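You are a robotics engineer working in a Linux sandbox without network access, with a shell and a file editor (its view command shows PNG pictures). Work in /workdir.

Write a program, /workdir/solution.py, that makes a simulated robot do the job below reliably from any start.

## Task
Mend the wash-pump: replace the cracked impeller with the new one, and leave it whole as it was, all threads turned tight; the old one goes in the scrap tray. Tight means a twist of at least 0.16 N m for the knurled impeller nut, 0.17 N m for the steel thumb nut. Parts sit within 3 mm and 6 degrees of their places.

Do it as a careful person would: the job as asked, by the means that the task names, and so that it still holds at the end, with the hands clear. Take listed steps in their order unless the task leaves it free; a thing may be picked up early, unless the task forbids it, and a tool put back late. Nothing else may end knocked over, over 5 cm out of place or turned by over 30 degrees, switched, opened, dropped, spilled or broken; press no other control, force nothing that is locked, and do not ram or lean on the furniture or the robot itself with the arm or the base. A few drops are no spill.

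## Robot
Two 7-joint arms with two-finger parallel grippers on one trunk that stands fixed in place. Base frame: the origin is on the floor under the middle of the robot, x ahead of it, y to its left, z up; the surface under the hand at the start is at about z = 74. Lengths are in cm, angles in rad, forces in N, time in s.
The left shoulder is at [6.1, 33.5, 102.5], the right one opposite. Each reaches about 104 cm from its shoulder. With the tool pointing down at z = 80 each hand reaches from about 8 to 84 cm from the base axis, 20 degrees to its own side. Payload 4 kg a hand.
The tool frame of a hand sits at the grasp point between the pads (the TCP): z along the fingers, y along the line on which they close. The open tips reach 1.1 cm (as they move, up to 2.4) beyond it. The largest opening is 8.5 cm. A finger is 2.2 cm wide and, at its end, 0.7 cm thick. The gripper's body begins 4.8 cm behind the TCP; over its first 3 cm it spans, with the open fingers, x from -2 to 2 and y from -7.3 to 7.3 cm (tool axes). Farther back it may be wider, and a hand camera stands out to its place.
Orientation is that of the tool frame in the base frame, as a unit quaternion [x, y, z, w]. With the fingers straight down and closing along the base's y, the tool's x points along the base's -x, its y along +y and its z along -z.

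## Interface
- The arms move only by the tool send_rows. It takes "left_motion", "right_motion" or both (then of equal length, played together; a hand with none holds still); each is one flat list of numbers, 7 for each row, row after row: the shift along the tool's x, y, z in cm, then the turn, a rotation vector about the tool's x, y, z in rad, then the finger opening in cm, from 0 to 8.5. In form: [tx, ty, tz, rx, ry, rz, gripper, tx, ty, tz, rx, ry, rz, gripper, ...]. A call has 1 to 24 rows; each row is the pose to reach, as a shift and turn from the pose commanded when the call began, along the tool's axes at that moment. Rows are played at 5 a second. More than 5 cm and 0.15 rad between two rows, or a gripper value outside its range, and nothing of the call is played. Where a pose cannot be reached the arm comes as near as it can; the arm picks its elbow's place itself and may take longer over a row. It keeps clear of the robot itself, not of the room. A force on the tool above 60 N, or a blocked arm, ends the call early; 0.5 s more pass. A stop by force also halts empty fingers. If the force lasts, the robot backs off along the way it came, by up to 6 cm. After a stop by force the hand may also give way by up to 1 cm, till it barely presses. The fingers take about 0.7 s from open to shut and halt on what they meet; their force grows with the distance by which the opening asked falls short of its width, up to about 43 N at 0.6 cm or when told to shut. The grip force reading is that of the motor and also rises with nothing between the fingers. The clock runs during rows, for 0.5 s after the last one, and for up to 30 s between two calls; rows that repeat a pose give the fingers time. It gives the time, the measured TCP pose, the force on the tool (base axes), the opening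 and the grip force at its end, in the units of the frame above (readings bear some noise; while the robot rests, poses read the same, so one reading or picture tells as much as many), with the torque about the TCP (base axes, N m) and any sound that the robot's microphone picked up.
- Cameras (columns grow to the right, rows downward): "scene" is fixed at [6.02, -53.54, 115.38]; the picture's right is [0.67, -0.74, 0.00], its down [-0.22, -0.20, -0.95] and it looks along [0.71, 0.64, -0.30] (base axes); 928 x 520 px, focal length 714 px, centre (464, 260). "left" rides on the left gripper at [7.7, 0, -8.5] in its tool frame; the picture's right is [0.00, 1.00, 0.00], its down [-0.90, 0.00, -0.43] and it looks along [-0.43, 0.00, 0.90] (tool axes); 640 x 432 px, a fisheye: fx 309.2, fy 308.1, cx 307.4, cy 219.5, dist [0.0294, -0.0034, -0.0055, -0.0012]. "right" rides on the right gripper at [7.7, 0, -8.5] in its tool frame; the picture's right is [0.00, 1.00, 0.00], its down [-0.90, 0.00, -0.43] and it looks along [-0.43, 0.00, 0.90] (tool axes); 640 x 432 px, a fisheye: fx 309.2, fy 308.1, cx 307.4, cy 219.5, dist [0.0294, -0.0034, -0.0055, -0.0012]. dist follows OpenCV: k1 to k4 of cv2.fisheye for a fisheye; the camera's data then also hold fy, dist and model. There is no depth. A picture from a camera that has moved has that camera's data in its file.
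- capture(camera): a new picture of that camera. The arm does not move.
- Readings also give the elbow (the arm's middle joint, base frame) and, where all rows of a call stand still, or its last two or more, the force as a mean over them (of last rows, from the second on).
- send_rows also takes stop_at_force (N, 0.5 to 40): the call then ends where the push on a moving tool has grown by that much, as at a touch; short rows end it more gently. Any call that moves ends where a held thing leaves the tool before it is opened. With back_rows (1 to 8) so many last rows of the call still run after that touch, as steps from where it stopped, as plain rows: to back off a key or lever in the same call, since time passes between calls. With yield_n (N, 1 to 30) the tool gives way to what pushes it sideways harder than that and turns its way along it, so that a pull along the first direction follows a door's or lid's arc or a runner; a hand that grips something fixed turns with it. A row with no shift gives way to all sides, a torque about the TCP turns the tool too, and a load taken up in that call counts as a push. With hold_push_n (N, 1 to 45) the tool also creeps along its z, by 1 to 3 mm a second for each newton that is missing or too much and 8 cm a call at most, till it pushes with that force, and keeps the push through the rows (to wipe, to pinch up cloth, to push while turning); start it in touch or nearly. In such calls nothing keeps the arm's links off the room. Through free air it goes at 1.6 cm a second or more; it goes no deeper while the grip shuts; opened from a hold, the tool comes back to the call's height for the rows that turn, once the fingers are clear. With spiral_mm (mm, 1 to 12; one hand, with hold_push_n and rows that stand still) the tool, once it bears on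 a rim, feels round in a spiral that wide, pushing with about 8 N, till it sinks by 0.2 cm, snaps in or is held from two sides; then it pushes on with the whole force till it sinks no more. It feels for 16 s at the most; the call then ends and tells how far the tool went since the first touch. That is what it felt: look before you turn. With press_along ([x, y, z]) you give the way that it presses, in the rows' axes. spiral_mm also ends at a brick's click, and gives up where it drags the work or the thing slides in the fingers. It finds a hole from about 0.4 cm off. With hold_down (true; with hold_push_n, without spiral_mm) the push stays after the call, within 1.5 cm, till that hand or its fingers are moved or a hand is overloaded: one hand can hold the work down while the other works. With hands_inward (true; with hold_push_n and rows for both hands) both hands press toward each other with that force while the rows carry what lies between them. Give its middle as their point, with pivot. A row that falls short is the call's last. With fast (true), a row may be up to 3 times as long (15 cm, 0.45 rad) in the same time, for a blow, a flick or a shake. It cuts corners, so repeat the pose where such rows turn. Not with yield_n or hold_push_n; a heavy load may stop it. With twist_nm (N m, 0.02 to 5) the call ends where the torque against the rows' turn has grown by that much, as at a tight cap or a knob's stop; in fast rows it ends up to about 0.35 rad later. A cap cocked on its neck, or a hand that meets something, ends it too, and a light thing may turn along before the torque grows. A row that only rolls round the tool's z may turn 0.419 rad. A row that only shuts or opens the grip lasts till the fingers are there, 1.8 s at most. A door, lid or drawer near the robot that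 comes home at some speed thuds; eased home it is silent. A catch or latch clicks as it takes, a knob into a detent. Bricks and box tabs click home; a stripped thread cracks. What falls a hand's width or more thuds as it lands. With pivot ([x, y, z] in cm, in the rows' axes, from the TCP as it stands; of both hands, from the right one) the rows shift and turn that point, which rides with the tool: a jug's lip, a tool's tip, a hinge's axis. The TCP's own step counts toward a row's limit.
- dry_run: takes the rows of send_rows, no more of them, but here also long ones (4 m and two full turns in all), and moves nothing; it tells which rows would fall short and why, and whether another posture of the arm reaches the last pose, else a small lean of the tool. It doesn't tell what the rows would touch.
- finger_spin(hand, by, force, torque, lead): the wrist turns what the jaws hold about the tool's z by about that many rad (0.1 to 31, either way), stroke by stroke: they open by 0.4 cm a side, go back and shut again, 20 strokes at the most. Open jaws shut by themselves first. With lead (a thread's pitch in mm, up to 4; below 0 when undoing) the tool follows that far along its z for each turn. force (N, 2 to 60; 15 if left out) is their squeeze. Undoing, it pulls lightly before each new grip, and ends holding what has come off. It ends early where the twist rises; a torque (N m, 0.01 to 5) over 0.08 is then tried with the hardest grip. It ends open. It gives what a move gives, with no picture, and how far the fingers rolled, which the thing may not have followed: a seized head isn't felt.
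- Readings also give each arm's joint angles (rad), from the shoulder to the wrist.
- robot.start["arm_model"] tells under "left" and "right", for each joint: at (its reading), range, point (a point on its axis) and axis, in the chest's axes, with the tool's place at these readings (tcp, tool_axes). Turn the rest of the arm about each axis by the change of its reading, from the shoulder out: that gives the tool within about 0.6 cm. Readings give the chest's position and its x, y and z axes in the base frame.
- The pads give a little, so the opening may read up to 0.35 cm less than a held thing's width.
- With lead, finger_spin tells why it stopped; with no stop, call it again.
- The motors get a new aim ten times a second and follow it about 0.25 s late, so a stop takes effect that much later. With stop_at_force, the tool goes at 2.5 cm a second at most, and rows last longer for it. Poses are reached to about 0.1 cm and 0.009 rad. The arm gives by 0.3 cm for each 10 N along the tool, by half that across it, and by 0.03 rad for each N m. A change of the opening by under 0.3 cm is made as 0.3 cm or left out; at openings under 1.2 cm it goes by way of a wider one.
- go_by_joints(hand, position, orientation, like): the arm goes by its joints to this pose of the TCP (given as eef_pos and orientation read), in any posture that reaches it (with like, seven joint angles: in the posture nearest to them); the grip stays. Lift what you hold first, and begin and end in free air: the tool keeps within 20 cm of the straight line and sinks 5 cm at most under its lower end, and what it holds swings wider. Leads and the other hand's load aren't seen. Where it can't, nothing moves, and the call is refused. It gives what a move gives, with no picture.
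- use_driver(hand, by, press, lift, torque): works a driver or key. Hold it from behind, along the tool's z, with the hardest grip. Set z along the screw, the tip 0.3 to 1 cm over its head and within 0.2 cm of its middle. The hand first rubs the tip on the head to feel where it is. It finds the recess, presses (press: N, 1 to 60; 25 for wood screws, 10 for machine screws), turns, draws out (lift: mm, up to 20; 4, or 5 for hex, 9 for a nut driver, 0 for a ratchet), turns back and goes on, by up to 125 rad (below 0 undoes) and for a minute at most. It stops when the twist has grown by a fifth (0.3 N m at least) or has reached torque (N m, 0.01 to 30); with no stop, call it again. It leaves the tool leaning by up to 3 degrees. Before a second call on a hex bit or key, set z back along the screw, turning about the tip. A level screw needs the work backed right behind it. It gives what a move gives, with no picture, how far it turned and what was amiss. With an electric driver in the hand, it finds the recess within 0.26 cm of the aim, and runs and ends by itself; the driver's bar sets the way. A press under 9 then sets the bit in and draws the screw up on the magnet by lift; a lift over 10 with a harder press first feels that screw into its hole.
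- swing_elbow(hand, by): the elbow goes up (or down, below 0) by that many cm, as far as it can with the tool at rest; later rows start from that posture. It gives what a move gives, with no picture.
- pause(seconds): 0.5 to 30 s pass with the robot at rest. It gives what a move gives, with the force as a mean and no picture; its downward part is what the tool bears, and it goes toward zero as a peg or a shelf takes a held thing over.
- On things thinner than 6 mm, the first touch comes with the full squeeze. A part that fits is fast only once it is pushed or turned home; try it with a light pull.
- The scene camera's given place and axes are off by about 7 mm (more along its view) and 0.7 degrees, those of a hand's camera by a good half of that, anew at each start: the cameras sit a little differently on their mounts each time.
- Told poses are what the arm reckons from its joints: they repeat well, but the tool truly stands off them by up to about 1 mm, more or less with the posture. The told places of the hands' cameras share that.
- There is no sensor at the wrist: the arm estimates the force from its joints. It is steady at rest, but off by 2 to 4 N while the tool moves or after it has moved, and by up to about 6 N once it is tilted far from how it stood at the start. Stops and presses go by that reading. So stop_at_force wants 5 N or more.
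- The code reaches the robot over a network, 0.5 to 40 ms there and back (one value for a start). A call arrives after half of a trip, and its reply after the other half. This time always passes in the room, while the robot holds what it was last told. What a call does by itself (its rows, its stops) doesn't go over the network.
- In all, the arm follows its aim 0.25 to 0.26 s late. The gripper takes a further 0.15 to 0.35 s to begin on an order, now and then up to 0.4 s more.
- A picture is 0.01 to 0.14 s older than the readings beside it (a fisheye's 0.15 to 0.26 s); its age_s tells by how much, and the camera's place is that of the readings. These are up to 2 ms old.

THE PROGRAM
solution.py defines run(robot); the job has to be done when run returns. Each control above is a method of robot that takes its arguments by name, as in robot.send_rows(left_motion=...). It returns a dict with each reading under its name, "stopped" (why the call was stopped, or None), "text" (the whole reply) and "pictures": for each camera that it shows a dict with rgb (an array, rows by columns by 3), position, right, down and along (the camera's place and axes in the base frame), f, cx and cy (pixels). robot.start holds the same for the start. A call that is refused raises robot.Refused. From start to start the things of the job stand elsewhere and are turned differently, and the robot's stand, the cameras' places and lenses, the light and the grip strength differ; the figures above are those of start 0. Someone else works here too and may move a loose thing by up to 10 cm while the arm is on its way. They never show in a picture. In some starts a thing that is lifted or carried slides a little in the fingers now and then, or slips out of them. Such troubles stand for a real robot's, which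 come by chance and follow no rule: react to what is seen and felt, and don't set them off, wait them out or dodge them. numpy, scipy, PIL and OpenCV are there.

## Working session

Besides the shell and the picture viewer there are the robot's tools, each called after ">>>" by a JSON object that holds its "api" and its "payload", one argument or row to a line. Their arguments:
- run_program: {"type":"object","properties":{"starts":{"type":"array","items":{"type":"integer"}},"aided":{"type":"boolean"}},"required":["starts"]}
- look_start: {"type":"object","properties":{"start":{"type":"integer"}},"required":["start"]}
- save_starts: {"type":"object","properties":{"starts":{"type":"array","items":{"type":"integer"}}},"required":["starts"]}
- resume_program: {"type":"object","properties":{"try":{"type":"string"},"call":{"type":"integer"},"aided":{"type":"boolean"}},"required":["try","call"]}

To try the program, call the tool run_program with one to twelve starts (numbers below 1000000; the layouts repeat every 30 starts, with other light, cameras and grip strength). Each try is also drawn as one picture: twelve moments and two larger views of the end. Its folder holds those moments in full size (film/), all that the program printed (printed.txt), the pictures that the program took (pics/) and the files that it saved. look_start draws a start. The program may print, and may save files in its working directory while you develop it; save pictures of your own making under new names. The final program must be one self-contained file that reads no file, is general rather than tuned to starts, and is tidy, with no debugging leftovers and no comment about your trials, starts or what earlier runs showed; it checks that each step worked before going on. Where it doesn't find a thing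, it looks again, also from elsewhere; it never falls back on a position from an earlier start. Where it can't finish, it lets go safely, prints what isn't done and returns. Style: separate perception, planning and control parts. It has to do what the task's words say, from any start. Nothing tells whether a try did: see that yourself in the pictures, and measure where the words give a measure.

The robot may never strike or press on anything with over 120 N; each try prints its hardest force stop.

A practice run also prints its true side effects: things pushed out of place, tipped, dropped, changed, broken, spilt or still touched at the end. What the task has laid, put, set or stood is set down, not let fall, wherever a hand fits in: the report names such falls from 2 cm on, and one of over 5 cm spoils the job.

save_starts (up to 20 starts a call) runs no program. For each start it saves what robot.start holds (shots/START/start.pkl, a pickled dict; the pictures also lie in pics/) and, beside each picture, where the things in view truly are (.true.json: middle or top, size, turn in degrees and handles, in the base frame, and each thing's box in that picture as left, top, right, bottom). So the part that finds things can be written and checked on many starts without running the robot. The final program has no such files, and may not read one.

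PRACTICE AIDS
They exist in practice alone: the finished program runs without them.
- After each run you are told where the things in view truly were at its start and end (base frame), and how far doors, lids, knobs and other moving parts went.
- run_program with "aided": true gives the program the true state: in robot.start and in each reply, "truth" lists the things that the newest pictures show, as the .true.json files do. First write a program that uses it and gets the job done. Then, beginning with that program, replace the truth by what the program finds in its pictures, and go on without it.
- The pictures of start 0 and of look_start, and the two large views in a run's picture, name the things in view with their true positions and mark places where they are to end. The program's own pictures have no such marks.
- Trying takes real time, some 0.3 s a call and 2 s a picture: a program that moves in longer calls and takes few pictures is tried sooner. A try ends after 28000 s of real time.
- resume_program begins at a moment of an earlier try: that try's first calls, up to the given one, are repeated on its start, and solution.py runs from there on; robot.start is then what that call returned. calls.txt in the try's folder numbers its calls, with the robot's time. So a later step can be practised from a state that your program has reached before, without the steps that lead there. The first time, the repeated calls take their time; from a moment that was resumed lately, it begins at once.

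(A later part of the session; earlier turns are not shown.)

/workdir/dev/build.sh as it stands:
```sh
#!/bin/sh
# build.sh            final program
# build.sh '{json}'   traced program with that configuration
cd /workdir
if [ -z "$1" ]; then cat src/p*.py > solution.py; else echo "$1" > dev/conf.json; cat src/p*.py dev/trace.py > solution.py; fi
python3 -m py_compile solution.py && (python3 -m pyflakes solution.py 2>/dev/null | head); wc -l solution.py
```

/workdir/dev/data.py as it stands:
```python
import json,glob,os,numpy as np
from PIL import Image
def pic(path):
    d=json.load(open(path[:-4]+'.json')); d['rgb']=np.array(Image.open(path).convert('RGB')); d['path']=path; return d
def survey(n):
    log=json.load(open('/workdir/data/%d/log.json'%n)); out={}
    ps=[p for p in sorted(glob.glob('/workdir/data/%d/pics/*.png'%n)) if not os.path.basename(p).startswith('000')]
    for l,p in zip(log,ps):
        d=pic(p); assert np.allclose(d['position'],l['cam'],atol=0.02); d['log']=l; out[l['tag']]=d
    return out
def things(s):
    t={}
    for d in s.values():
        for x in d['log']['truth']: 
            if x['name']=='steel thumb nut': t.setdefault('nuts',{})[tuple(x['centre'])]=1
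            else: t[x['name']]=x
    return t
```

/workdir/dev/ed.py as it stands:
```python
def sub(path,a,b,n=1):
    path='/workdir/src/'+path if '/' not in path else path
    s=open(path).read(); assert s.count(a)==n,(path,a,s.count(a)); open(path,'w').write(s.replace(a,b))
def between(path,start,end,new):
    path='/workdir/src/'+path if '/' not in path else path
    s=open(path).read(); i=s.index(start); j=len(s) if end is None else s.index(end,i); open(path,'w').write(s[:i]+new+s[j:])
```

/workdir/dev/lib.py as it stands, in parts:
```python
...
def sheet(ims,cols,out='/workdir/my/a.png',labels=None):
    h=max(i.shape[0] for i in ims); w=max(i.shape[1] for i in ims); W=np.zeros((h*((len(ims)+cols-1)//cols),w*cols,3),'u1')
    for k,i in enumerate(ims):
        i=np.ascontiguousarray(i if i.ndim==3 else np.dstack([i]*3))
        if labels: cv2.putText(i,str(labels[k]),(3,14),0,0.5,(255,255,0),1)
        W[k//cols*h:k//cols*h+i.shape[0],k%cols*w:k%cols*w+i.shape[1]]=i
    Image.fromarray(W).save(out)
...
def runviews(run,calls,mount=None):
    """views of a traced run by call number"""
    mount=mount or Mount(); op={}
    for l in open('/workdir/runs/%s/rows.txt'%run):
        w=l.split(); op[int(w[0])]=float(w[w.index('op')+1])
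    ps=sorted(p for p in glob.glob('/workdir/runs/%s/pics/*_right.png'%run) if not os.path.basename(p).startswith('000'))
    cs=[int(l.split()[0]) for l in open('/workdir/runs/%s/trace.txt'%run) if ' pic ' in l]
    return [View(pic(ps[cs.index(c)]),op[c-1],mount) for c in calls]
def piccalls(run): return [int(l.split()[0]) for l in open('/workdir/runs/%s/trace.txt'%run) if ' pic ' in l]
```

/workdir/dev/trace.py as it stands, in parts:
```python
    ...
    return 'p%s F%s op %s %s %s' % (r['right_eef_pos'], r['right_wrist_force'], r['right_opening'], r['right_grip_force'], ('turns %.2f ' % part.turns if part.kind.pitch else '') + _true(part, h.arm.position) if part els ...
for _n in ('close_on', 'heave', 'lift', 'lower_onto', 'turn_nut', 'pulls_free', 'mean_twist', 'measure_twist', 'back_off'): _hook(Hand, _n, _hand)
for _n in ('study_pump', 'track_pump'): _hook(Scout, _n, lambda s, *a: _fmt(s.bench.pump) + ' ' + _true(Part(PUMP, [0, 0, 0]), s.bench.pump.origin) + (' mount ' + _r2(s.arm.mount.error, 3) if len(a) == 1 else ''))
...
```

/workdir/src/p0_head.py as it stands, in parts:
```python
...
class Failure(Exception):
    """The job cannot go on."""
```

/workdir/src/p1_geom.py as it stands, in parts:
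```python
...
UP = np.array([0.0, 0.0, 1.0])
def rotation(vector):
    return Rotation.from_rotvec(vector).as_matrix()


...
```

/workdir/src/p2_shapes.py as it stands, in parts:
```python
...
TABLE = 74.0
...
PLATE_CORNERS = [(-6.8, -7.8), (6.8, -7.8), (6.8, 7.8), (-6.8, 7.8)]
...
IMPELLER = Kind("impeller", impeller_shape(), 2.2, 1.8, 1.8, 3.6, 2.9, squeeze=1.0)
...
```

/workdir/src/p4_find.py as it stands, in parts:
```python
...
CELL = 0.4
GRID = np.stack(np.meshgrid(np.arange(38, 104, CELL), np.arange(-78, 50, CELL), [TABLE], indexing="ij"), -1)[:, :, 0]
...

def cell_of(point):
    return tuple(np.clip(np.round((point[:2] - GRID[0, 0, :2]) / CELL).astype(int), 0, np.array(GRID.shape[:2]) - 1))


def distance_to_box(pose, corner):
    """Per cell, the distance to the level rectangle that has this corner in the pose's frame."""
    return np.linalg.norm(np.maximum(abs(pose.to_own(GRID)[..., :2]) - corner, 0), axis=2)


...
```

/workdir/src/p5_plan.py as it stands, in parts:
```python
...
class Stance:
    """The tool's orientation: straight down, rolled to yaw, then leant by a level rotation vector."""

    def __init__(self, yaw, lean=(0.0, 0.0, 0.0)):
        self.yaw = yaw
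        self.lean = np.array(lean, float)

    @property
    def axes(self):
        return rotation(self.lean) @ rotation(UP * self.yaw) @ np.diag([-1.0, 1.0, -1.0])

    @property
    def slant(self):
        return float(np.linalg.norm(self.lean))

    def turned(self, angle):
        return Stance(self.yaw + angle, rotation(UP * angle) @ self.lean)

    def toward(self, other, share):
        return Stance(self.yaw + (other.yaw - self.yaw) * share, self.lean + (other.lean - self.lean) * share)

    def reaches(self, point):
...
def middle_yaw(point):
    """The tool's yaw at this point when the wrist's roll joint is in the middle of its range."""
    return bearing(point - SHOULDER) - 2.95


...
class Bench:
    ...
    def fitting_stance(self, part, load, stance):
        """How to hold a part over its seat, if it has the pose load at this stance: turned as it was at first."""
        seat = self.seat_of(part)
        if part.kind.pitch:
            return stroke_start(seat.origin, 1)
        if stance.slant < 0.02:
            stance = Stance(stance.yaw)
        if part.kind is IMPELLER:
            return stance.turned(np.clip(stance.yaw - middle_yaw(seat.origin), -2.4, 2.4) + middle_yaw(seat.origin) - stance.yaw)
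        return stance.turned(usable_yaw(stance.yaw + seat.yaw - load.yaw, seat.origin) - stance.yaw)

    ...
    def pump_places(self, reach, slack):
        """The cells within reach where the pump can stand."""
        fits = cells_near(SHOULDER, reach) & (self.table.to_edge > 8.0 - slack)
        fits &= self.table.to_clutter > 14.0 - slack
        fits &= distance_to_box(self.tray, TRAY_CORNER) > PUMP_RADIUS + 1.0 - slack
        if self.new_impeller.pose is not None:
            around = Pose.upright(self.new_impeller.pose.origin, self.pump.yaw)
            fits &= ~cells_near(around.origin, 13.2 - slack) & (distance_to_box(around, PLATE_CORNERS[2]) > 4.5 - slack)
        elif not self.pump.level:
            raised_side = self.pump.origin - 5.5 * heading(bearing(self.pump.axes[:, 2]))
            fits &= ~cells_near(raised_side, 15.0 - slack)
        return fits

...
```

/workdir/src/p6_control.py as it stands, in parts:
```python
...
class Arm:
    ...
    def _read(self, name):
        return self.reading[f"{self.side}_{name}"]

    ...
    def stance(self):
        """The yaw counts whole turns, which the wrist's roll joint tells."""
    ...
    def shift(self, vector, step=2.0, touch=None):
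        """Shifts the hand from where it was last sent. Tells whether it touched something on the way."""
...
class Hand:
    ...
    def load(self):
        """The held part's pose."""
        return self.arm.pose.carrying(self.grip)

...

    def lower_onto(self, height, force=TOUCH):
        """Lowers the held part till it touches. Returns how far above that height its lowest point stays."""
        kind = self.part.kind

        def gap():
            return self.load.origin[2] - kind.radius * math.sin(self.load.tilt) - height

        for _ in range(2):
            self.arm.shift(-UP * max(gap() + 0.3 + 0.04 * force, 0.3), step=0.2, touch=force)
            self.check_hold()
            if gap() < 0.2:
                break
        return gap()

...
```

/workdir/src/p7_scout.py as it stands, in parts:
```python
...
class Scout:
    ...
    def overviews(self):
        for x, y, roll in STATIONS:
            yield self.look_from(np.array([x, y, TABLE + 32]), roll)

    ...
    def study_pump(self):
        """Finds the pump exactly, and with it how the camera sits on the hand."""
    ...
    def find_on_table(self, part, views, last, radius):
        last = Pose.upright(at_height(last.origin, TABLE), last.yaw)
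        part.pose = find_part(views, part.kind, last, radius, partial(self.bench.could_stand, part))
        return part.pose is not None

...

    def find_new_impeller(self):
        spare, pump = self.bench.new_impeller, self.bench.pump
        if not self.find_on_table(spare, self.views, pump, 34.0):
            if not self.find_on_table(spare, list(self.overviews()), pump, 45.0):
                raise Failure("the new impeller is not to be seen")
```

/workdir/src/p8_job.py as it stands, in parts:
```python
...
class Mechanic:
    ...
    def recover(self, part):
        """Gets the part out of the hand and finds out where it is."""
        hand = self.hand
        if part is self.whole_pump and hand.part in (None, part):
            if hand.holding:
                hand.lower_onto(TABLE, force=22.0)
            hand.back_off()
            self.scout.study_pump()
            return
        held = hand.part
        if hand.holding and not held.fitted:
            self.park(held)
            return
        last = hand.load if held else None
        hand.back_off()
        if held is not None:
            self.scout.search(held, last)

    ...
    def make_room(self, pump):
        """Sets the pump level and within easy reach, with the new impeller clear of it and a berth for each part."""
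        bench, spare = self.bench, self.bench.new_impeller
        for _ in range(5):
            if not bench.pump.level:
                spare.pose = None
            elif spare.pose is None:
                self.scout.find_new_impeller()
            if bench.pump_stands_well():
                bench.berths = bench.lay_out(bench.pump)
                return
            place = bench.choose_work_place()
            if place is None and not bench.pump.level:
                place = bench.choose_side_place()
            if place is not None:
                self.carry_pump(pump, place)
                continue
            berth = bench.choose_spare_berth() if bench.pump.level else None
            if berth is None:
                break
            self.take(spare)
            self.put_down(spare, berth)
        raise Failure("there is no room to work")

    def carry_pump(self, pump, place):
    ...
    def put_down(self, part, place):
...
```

```bash
cd /workdir; for s in 13 19 27 0; do echo "--- $s"; grep -v ' pic ' runs/015_start$s/trace.txt | sed -n '/STEP 1/,$p' | cut -c1-170; done; grep -h unwind runs/015*/trace.txt
```

```text
--- 13
  21   33.6 == STEP 1 make room for the work (35 s)
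  21   33.6 find_on_table new impeller  P[70.94 -11.05 74.00] 171.0/0.0 34.000 -> True P[69.47 -23.09 74.00] 171.0/0.0 true [69.6, -22.9, 74.9] -67/0
  21   33.6 pump_stance [63.60 -9.60 74.00] -> S(-2.81 0.88) 
  24   41.6   fit track_pump score 0.77 moved [-0.10 0.04 0.00] 0.1
  24   41.6 track_pump  -> True P[70.84 -11.02 74.00] 171.1/0.0 true [71.0, -10.9, 80.0] -98/0
  25   44.8 swing_elbow -12.000 -> None [29.29, -4.61, 122.99] [0.913, 1.047, 1.401, 1.318, -1.283, 1.251, 0.735]
  33   55.2 close_on pump P[70.84 -11.02 74.00] 171.1/0.0 -> None p[70.14, -11.36, 88.82] F[1.4, -2.1, 0.5] op 3.41 38.6 true [71.0, -10.9, 80.0] -98/0
  35   59.7 heave 76.800 -> None p[70.08, -11.28, 92.83] F[1.5, -0.9, -25.4] op 3.41 38.7 true [71.0, -10.8, 84.0] -98/1
  38   68.7 lower_onto 74.000 -> -0.013 p[63.17, -9.65, 88.84] F[2.1, 2.9, -7.1] op 3.41 38.8 true [64.0, -9.2, 80.0] -98/0
  40   72.7 back_off  -> None p[63.03, -9.81, 92.33] F[1.9, 0.1, -1.5] op 5.41 0.0 true [64.0, -9.2, 80.0] -98/0
  42   77.4 swing_elbow 36.000 -> None [26.49, -22.21, 137.6] [0.51, 0.581, 0.18, 1.56, -0.138, 0.614, 0.054]
  54   94.1   calibrate P[63.95 -9.33 74.00] 172.1/0.0 0.717
  54   94.1 study_pump  -> None P[63.95 -9.33 74.00] 172.1/0.0 true [64.0, -9.2, 80.0] -98/0 mount [-0.414 -0.225 0.204 -0.004 -0.002 0.003]
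  54   94.1 carry_pump pump [63.60 -9.60 74.00] -> None 
  55   98.1 == END (174 s)
--- 19
  27   59.0 == STEP 1 make room for the work (64 s)
  27   59.0 pump_stance [65.20 -16.80 74.00] -> S(-3.02 0.90) 
  30   65.7   fit track_pump score 0.73 moved [-0.10 -0.03 0.00] -0.0
  30   65.7 track_pump  -> True P[74.96 -25.22 74.82] 154.2/6.0 true [75.3, -24.7, 80.7] -116/6
  31   68.7 swing_elbow -12.000 -> None [35.6, -9.9, 121.49] [0.691, 1.086, 1.447, 1.232, -1.318, 1.304, 0.677]
  36   75.9 close_on pump P[75.64 -23.81 74.74] 154.2/0.0 -> None p[74.73, -24.06, 89.53] F[-2.1, -0.7, 1.1] op 3.63 44.6 true [75.3, -24.7, 80.7] -116/6
  38   80.1 heave 76.800 -> None p[74.79, -24.1, 93.02] F[-1.4, 0.9, -26.6] op 3.32 44.9 true [75.5, -24.0, 83.9] -106/3
  42   92.0 lower_onto 74.000 -> 0.243 p[64.02, -16.87, 89.1] F[-3.3, -2.3, -16.7] op 3.32 44.8 true [65.1, -16.7, 80.0] -106/0
  44   96.4 back_off  -> None p[64.03, -16.84, 93.01] F[-0.7, -0.3, 0.4] op 5.42 0.0 true [65.1, -16.7, 80.0] -106/0
  46  100.9 swing_elbow 36.000 -> None [25.79, -23.1, 138.3] [0.49, 0.55, 0.284, 1.609, -0.155, 0.602, -0.049]
  58  117.9   calibrate P[65.20 -16.80 74.00] 154.2/0.0 0.000
  58  117.9   calibrate P[65.12 -16.65 74.00] 164.0/0.0 0.703
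  58  117.9 study_pump  -> None P[65.12 -16.65 74.00] 164.0/0.0 true [65.1, -16.7, 80.0] -106/0 mount [-0.058 0.008 -0.175 0.006 0.001 -0.000]
  58  117.9 carry_pump pump [65.20 -16.80 74.00] -> None 
  58  117.9 find_on_table new impeller  P[65.12 -16.65 74.00] 164.0/0.0 34.000 -> True P[71.60 -30.75 74.00] 164.0/0.0 true [71.5, -30.8, 74.9] -97/0
  59  124.5 == END (222 s)
--- 27
  21   34.5 == STEP 1 make room for the work (38 s)
  21   34.5 pump_stance [58.00 -24.00 74.00] -> S(-2.75 0.81) 
  24   41.3   fit track_pump score 0.68 moved [-0.03 -0.02 0.00] -0.1
  24   41.3 track_pump  -> True P[67.99 -7.74 75.36] 172.2/10.0 true [68.2, -6.7, 81.1] -98/10
  25   44.4 swing_elbow -12.000 -> None [26.0, -2.19, 123.1] [1.025, 1.044, 1.436, 1.314, -1.269, 1.271, 0.689]
  32   53.5 close_on pump P[68.34 -5.20 75.13] 172.2/0.0 -> None p[67.62, -5.68, 90.07] F[-0.2, -2.7, 3.1] op 3.67 38.1 true [68.2, -6.7, 81.1] -98/10
  34   57.5 heave 76.800 -> None p[67.68, -5.68, 93.15] F[-0.7, 0.2, -23.8] op 3.33 38.2 true [68.3, -5.6, 83.8] -91/4
  38   71.6 lower_onto 74.000 -> 0.369 p[56.74, -24.75, 89.35] F[-3.1, 1.3, -15.6] op 3.33 37.8 true [57.7, -24.3, 80.0] -90/0
  40   75.2 back_off  -> None p[56.95, -24.81, 93.65] F[1.0, -0.2, 0.9] op 5.45 0.1 true [57.7, -24.4, 80.0] -90/0
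  42   80.2 swing_elbow 36.000 -> None [21.21, -31.32, 141.69] [0.147, 0.37, 0.073, 1.873, -0.279, 0.531, 0.527]
  54   97.0   calibrate P[58.00 -24.00 74.00] 172.3/0.0 0.000
  54   97.0   calibrate P[57.62 -24.35 74.00] -179.8/0.0 0.693
  54   97.0 study_pump  -> None P[57.62 -24.35 74.00] -179.8/0.0 true [57.7, -24.4, 80.0] -90/0 mount [0.222 0.124 -0.675 -0.002 -0.005 0.001]
  54   97.0 carry_pump pump [58.00 -24.00 74.00] -> None 
  54   97.0 find_on_table new impeller  P[57.62 -24.35 74.00] -179.8/0.0 34.000 -> True P[67.45 -9.11 74.00] -179.8/0.0 true [67.4, -9.2, 74.9] -80/0
  56  107.9 == END (214 s)
--- 0
  21   33.2 == STEP 1 make room for the work (38 s)
  21   33.2 pump_stance [68.40 -25.20 74.00] -> S(-2.75 0.87) 
  24   40.0   fit track_pump score 0.71 moved [-0.15 -0.03 0.00] 0.1
  24   40.0 track_pump  -> True P[69.16 -7.40 74.98] 122.9/7.1 true [69.9, -7.0, 80.8] -147/7
  25   43.1 swing_elbow -12.000 -> None [28.6, -3.01, 121.59] [0.955, 1.086, 1.456, 1.241, -1.321, 1.311, 0.686]
  31   51.0 close_on pump P[70.68 -6.38 74.87] 122.9/0.0 -> None p[69.94, -6.82, 89.69] F[-1.0, -0.2, -2.0] op 3.56 42.4 true [69.9, -6.9, 80.8] -147/7
  33   54.8 heave 76.800 -> None p[69.83, -6.8, 92.64] F[-0.8, 2.5, -27.6] op 3.32 42.6 true [70.8, -6.4, 83.2] -134/1
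  37   67.5 lower_onto 74.000 -> 0.271 p[68.04, -25.13, 89.53] F[-0.7, 5.7, -17.3] op 3.35 42.9 true [68.7, -25.0, 80.3] -134/2
  39   71.0 back_off  -> None p[68.04, -25.09, 93.44] F[-0.2, 3.1, -1.5] op 5.43 0.1 true [68.6, -25.0, 80.2] -134/2
  41   75.2 swing_elbow 36.000 -> None [29.4, -25.32, 136.58] [0.342, 0.62, 0.463, 1.499, -0.606, 0.777, 0.761]
  53   92.2   calibrate P[68.40 -25.20 74.00] 122.8/0.0 0.000
  53   92.2   calibrate P[68.65 -25.20 74.36] 135.9/2.0 0.662
  53   92.2 study_pump  -> None P[68.65 -25.20 74.36] 135.9/2.0 true [68.6, -25.0, 80.2] -134/2 mount [-0.001 -0.430 -0.597 0.002 0.001 0.002]
  53   92.2 carry_pump pump [68.40 -25.20 74.00] -> None 
  53   92.2 pump_stance [65.20 -15.60 74.00] -> S(-3.01 0.63) 
  56  100.8   fit track_pump score 0.68 moved [-0.15 -0.01 0.00] 0.0
  56  100.8 track_pump  -> True P[68.50 -25.21 74.36] 136.0/2.0 true [68.6, -25.0, 80.2] -134/2
  57  103.5 swing_elbow -12.000 -> None [30.89, -7.5, 125.0] [0.827, 0.991, 1.466, 1.529, -1.278, 1.227, 0.845]
  61  109.3 close_on pump P[68.47 -24.70 74.35] 136.0/0.0 -> None p[67.86, -24.91, 89.35] F[-0.7, -1.0, -0.4] op 3.59 43.0 true [68.6, -25.0, 80.2] -134/2
  63  113.7 heave 76.800 -> None p[67.75, -24.78, 92.9] F[-1.3, 1.6, -27.2] op 3.56 42.9 true [68.5, -24.5, 83.7] -135/1
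  67  125.0 lower_onto 74.000 -> 0.501 p[64.9, -16.2, 90.0] F[-6.2, 1.5, -13.1] op 3.43 42.4 true [65.2, -15.5, 80.8] -156/6
  69  129.0 back_off  -> None p[64.94, -16.25, 93.99] F[-1.7, 1.6, -1.2] op 5.4 0.1 true [64.9, -15.4, 80.6] -158/7
  71  133.2 swing_elbow 36.000 -> None [25.7, -20.58, 137.49] [0.586, 0.581, 0.368, 1.527, -0.082, 0.686, -0.325]
  83  149.5   calibrate P[65.20 -15.60 74.00] 124.5/0.0 0.000
  83  149.5   calibrate P[64.69 -14.80 74.78] 111.4/6.5 0.660
  83  149.5 study_pump  -> None P[64.69 -14.80 74.78] 111.4/6.5 true [64.9, -15.4, 80.6] -158/7 mount [-0.026 -0.431 -0.635 0.002 0.002 0.003]
  83  149.5 carry_pump pump [65.20 -15.60 74.00] -> None 
  83  149.5 pump_stance [67.60 -24.00 74.00] -> S(-2.99 0.59) 
  87  159.9   fit track_pump score 0.69 moved [-0.15 -0.00 0.00] -0.1
  87  159.9 track_pump  -> True P[64.54 -14.80 74.78] 111.3/6.5 true [64.9, -15.4, 80.6] -158/7
  88  164.0 swing_elbow -12.000 -> None [38.11, -45.89, 126.4] [-0.351, 0.981, -1.377, 1.518, 1.299, 1.204, -0.995]
  95  172.1 close_on pump P[65.12 -16.36 74.68] 111.3/0.0 -> None p[64.49, -16.23, 89.78] F[-0.3, 3.5, -0.6] op 3.67 43.4 true [64.9, -15.4, 80.6] -158/7
  97  175.5 heave 76.800 -> None p[64.47, -16.45, 92.94] F[-0.5, 0.7, -27.6] op 3.32 42.4 true [65.4, -16.4, 83.5] -149/3
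 101  185.8 lower_onto 74.000 -> 0.046 p[67.83, -23.79, 89.42] F[4.1, 1.6, 13.4] op 3.32 42.9 true [68.5, -23.7, 80.0] -138/0
 103  188.8 back_off  -> None p[67.42, -23.95, 91.49] F[-1.2, 1.5, -1.9] op 5.43 0.0 true [68.4, -23.7, 80.0] -138/0
 105  194.0 swing_elbow 36.000 -> None [30.21, -33.32, 136.9] [0.01, 0.613, -0.136, 1.529, -0.017, 0.62, 0.257]
 118  212.9   calibrate P[67.60 -24.00 74.00] 122.8/0.0 0.000
 118  212.9   calibrate P[68.49 -23.70 74.00] 132.2/0.0 0.655
 118  212.9 study_pump  -> None P[68.49 -23.70 74.00] 132.2/0.0 true [68.4, -23.7, 80.0] -138/0 mount [-0.020 -0.444 -0.544 0.003 0.002 0.001]
 118  212.9 carry_pump pump [67.60 -24.00 74.00] -> None 
 118  212.9 find_on_table new impeller  P[68.49 -23.70 74.00] 132.2/0.0 34.000 -> True P[64.21 -8.07 74.00] 132.2/0.0 true [64.1, -8.1, 74.9] -102/0
 120  223.9 == END (475 s)
   3    7.1 unwind [46.00 -32.00 112.00] 2.600 -> None [14.7, -34.2, 143.59] [-0.072, 0.213, -0.124, 1.382, 0.028, 1.552, 2.782]
   3   10.7 unwind [46.00 -32.00 112.00] 2.600 -> None [14.52, -34.01, 143.71] [-0.051, 0.208, -0.094, 1.389, 0.021, 1.545, 2.787]
   3   20.0 unwind [46.00 -32.00 112.00] 2.600 -> None [14.71, -33.9, 143.6] [-0.04, 0.211, -0.079, 1.381, 0.016, 1.553, 2.793]
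   3    7.3 unwind [46.00 -32.00 112.00] 2.600 -> None [14.7, -34.19, 143.59] [-0.079, 0.211, -0.131, 1.382, 0.026, 1.55, 2.78]
```

```bash
cd /workdir; ls runs/015_start0/pics | grep right.png | tr '\n' ' '; python3 - <<'E'
exec(open('/workdir/dev/lib.py').read())
c=piccalls('015_start0'); print(c)
vs=runviews('015_start0',[c[0],c[1],c[7],c[9]])
sheet([(v.rgb*255).astype('u1') for v in vs],2)
E
awk '$1>=33 && $1<=39 || $1>=98 && $1<=103' runs/015_start0/rows.txt | cut -c1-200
```

```text
000_right.png 007_right.png 011_right.png 015_right.png 018_right.png 022_right.png 025_right.png 029_right.png 056_right.png 059_right.png 063_right.png 066_right.png 070_right.png 093_right.png 096_right.png 100_right.png 103_right.png 108_right.png 134_right.png 137_right.png 140_right.png 144_right.png [6, 9, 12, 15, 18, 21, 24, 44, 47, 50, 53, 56, 74, 77, 80, 83, 87, 109, 112, 115, 118]
33 54.8 send_rows 3 [0.78 0.00 -0.68 0.00 0.00 0.00 1.60]  p [69.83, -6.8, 92.64] F [-0.8, 2.5, -27.6] M [-0.51, -0.29, -0.26] op 3.32 42.6 q [1.13,1.05,1.35,1.83,-2.03,0.90,1.44]  
34 58.7 send_rows 16 [-5.96 16.38 -7.03 -0.00 -0.00 0.00 1.60]  p [67.51, -25.37, 92.65] F [0.3, 3.6, -26.7] M [-0.61, 0.19, -0.25] op 3.32 42.7 q [0.78,1.00,1.40,2.02,-2.02,1.27,1.81]  
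35 63.2 send_rows 20 [-3.01 0.00 2.56 0.00 0.00 0.00 1.60] 22.0 p [67.74, -25.09, 89.63] F [0.5, 6.8, -13.7] M [-0.95, -0.14, -0.06] op 3.35 42.5 q [0.76,1.06,1.34,2.04,-2.12,1.28,1.89]  
36 64.8 send_rows 5 [-0.76 -0.02 0.63 0.00 0.00 0.00 1.60] 22.0 p [67.82, -25.06, 89.6] F [-2.0, 6.7, 0.0] M [-0.71, -0.14, -0.08] op 3.35 42.7 q [0.76,1.06,1.33,2.05,-2.14,1.29,1.90]  
37 67.5 send_rows 10 [-1.41 -0.02 1.14 0.00 0.00 0.00 1.60] 22.0 p [68.04, -25.13, 89.53] F [-0.7, 5.7, -17.3] M [-0.6, -0.21, 0.13] op 3.35 42.9 q [0.74,1.07,1.31,2.07,-2.19,1.31,1.94] stopped in row
38 70.0 send_rows 1 [0.00 0.00 0.00 0.00 0.00 0.00 5.40]  p [67.86, -25.05, 88.99] F [-0.1, 1.6, -1.2] M [-0.32, -0.25, -0.06] op 5.43 0.0 q [0.74,1.08,1.30,2.07,-2.21,1.32,1.96]  
39 71.0 send_rows 2 [3.68 0.03 -2.76 0.00 -0.00 -0.00 5.40]  p [68.04, -25.09, 93.44] F [-0.2, 3.1, -1.5] M [-0.42, -0.2, -0.27] op 5.43 0.1 q [0.77,0.98,1.36,2.04,-2.09,1.27,1.88]  
98 177.6 send_rows 7 [1.32 7.92 0.87 0.11 0.00 -0.17 1.60]  p [67.12, -24.07, 92.91] F [-0.1, 1.6, -25.7] M [-0.36, 0.14, 0.02] op 3.32 42.4 q [-0.65,1.03,-1.42,1.72,1.46,0.91,-0.80]  
99 182.1 send_rows 20 [-2.20 0.01 3.31 0.00 0.00 0.00 1.60] 22.0 p [67.45, -24.06, 89.74] F [3.7, 1.0, -15.4] M [-0.31, 0.19, -0.04] op 3.32 42.8 q [-0.64,1.08,-1.38,1.75,1.57,0.88,-0.87]  
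100 183.7 send_rows 5 [-0.56 0.00 0.82 0.00 0.00 0.00 1.60] 22.0 p [67.79, -23.84, 89.49] F [7.7, 4.2, -6.4] M [-0.35, -0.02, -0.26] op 3.32 43.1 q [-0.64,1.09,-1.37,1.76,1.60,0.86,-0.89]  
101 185.8 send_rows 8 [-0.86 -0.00 1.24 0.00 0.00 0.00 1.60] 22.0 p [67.83, -23.79, 89.42] F [4.1, 1.6, 13.4] M [-0.13, -0.28, -0.15] op 3.32 42.9 q [-0.64,1.09,-1.36,1.78,1.64,0.84,-0.93]  
102 187.9 send_rows 1 [0.00 0.00 0.00 0.00 0.00 0.00 5.40]  p [67.8, -23.79, 89.47] F [-0.4, 1.7, -1.7] M [-0.27, -0.12, -0.07] op 5.43 0.1 q [-0.64,1.08,-1.35,1.78,1.63,0.83,-0.93]  
103 188.8 send_rows 2 [2.72 0.02 -3.71 -0.00 0.00 -0.00 5.40]  p [67.42, -23.95, 91.49] F [-1.2, 1.5, -1.9] M [-0.32, -0.35, -0.14] op 5.43 0.0 q [-0.64,1.04,-1.38,1.73,1.51,0.87,-0.83]  
```

View /workdir/my/a.png

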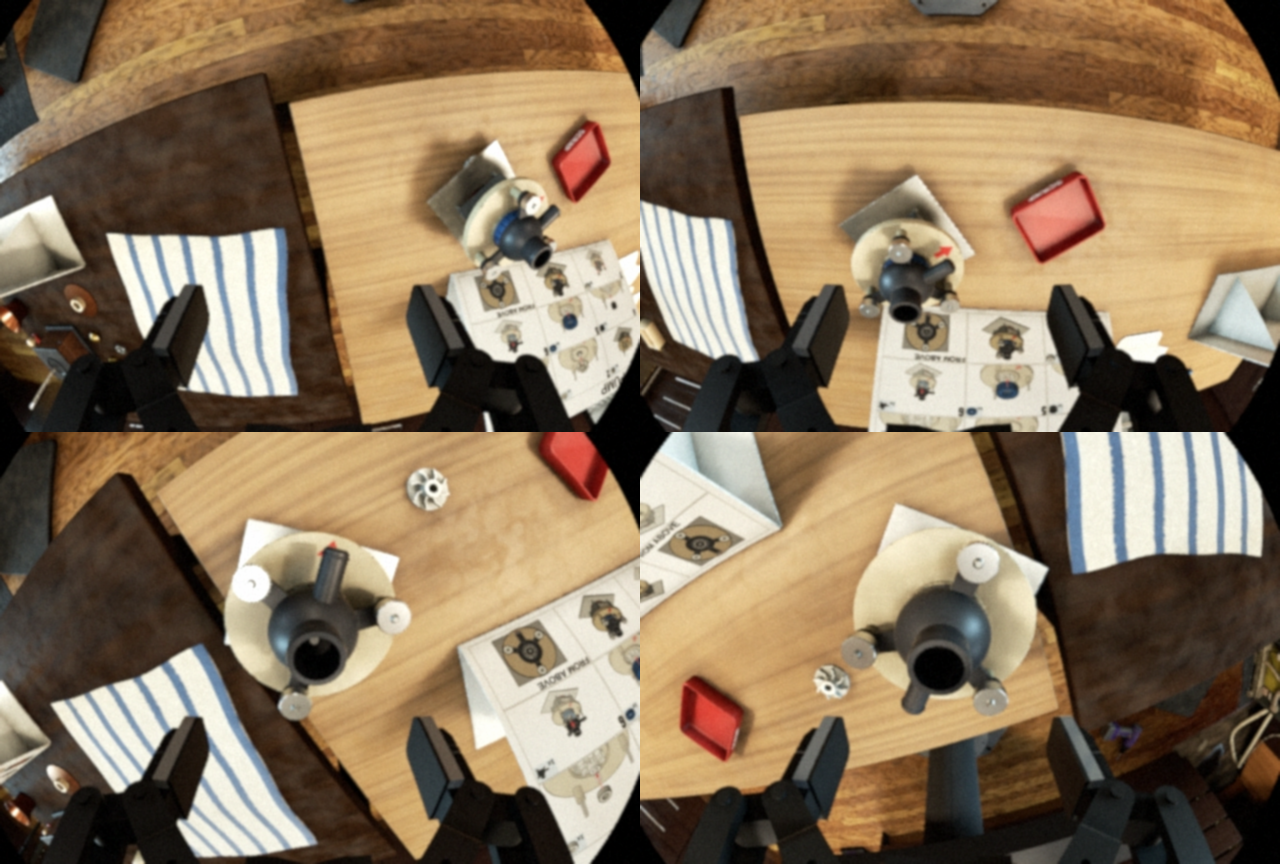

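```bash
cd /workdir; python3 - <<'E'
exec(open('/workdir/dev/ed.py').read())
between('p4_find.py','def cell_of(','def distance_to_box','''def cell_of(points):
    cells = np.clip(np.round((points[..., :2] - GRID[0, 0, :2]) / CELL).astype(int), 0, np.array(GRID.shape[:2]) - 1)
    return cells[..., 0], cells[..., 1]


''')
sub('p5_plan.py','''        fits &= self.table.to_clutter > 14.0 - slack
''','''        for corner in PLATE_CORNERS:
            fits &= self.table.to_edge[cell_of(GRID + rotation(UP * self.pump.yaw) @ [*corner, 0])] > 0.9 - slack
        fits &= self.table.to_clutter > 14.0 - slack
''')
sub('p5_plan.py','''        elif not self.pump.level:
            raised_side''','''        if not self.pump.level:
            raised_side''')
sub('p8_job.py','''            if not bench.pump.level:
                spare.pose = None
            elif spare.pose is None:
                self.scout.find_new_impeller()
''','''            self.scout.find_new_impeller()
''')
sub('p8_job.py','''            self.put_down(spare, berth)
''','''            self.put_down(spare, berth)
            self.scout.study_pump()
''')
between('p7_scout.py','    def find_new_impeller(',None,'''    def find_new_impeller(self):
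        """It may stay unseen as long as the pump is not level, for then it can lie under it."""
        spare, pump = self.bench.new_impeller, self.bench.pump
        if not self.find_on_table(spare, self.views, pump, 34.0) and pump.level:
            if not self.find_on_table(spare, list(self.overviews()), pump, 45.0):
                raise Failure("the new impeller is not to be seen")
''')
sub('p6_control.py','''    @property
    def twist(self):''','''    @property
    def weight(self):
        """The downward force on the tool."""
        return -self._read("wrist_force")[2]

    @property
    def twist(self):''')
sub('p6_control.py','''    def lower_onto(self, height, force=TOUCH):''','''    def unburden(self):
        """Lowers the heavy thing in the fingers till the table bears it."""
        if self.arm.weight > 9.0:
            self.arm.shift(-UP * max(self.load.origin[2] - TABLE - 0.3, 0.3), step=0.3, touch=20.0)
        for _ in range(10):
            if self.arm.weight < 9.0:
                return
            self.arm.shift(-UP * 0.35)

    def lower_onto(self, height):''')
sub('p6_control.py','max(gap() + 0.3 + 0.04 * force, 0.3), step=0.2, touch=force)','max(gap() + 0.55, 0.3), step=0.2, touch=self.TOUCH)')
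sub('p8_job.py','hand.lower_onto(TABLE, force=22.0)','hand.unburden()',2)
sub('dev/trace.py',"'heave',","'heave', 'unburden',")
E
OMP_NUM_THREADS=1 python3 dev/t_plan.py 2>&1 | cut -c1-110
```

```text
0 side [ 73. -22.] 15 imp7.4 work [ 67. -22.] 6 imp4.0 ok 1.0
1 imp 0.11 ok 1.4
2 imp 0.08 work [ 68. -23.] 2 imp5.9 ok 1.6
3 work [ 62. -14.] 10 imp2.2 ok 0.7
4 imp 0.17 work [ 67. -19.] 4 imp11.5 ok 1.6
5 imp 0.04 ok 1.3
6 side [ 68. -25.] 9 imp7.3 spare None 0.6
7 work [ 68. -30.] 18 imp6.5 ok 0.7
8 work [ 64. -20.] 10 imp5.1 ok 0.8
9 imp 0.07 work [ 65. -25.] 3 imp3.5 ok 1.6
10 imp 0.18 work [ 64. -10.] 2 imp14.4 ok 1.6
11 imp 0.13 work [60. -1.] 5 imp14.1 ok 1.7
12 imp 0.23 work [ 68. -28.] 8 imp2.3 ok 1.5
13 imp 0.14 work [ 64. -10.] 7 imp2.3 ok 1.7
14 imp 0.12 work [63. -8.] 4 imp3.2 ok 1.7
15 imp 0.17 work [ 65. -14.] 2 imp15.5 ok 1.6
16 imp 0.01 work [ 68. -24.] 7 imp8.4 ok 1.6
17 imp 0.21 work [ 64. -10.] 2 imp18.6 ok 1.6
18 work [ 62. -20.] 10 imp3.8 ok 0.7
19 work [ 66. -17.] 12 imp2.8 ok 0.7
20 work [ 68. -31.] 12 imp2.9 ok 0.7
21 imp 0.14 work [62. -6.] 3 imp9.6 ok 1.6
22 work [ 64. -13.] 11 imp8.2 ok 0.7
23 imp 0.13 work [62. -6.] 7 imp15.7 ok 1.6
24 imp 0.21 ok 1.4
25 imp 0.13 work [ 64. -10.] 6 imp16.6 ok 1.7
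26 imp 0.12 work [ 68. -23.] 4 imp2.8 ok 1.7
27 side [ 57. -23.] 19 imp2.9 ok 0.6
28 imp 0.05 work [ 64. -11.] 6 imp7.6 ok 1.6
29 work [60. -7.] 10 imp4.6 ok 0.7
```

View /workdir/my/a.png

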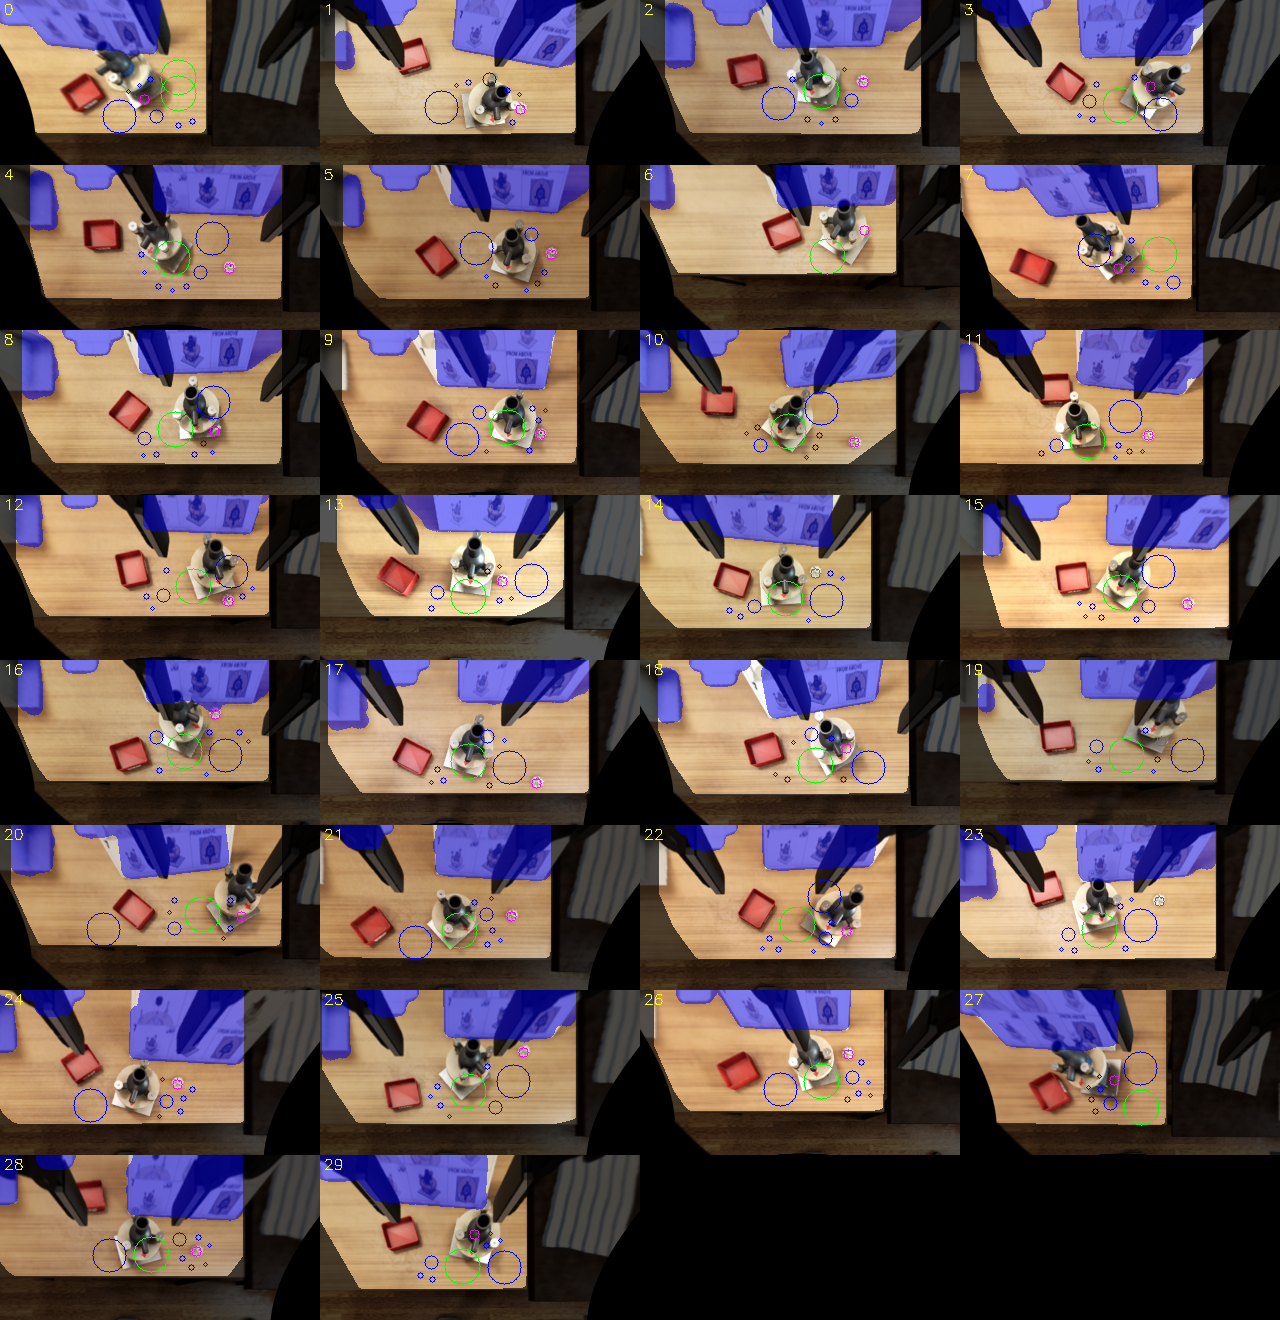

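```bash
cd /workdir; python3 - <<'E'
exec(open('/workdir/dev/ed.py').read())
sub('p5_plan.py','''        for corner in PLATE_CORNERS:
            fits &= self.table.to_edge[cell_of(GRID + rotation(UP * self.pump.yaw) @ [*corner, 0])] > 0.9 - slack
''','''        for corner in PLATE_CORNERS:
            sideways = self.pump.axes @ [*corner, 0] * [0, 1, 0]
            fits &= self.table.to_edge[cell_of(GRID + sideways)] > 0.9 - slack
''')
sub('p5_plan.py','''        if part.kind is IMPELLER:
            return stance.turned(np.clip(stance.yaw - middle_yaw(seat.origin), -2.4, 2.4) + middle_yaw(seat.origin) - stance.yaw)
''','''        if part.kind is IMPELLER:
            return Stance(middle_yaw(seat.origin) + np.clip(stance.yaw - middle_yaw(seat.origin), -2.4, 2.4))
''') if False else None
E
OMP_NUM_THREADS=1 python3 dev/t_plan.py 0 6 27 20 2>&1 | cut -c1-110; dev/build.sh '{}'
```

```text
0 side [ 73. -22.] 15 imp7.4 work [ 67. -22.] 6 imp4.0 ok 0.9
6 work [ 68. -25.] 9 imp7.3 spare [64.  6.] ok 2.1
27 work [ 58. -24.] 19 imp3.7 ok 0.8
20 work [ 68. -31.] 12 imp2.9 ok 0.7
1839 solution.py
```

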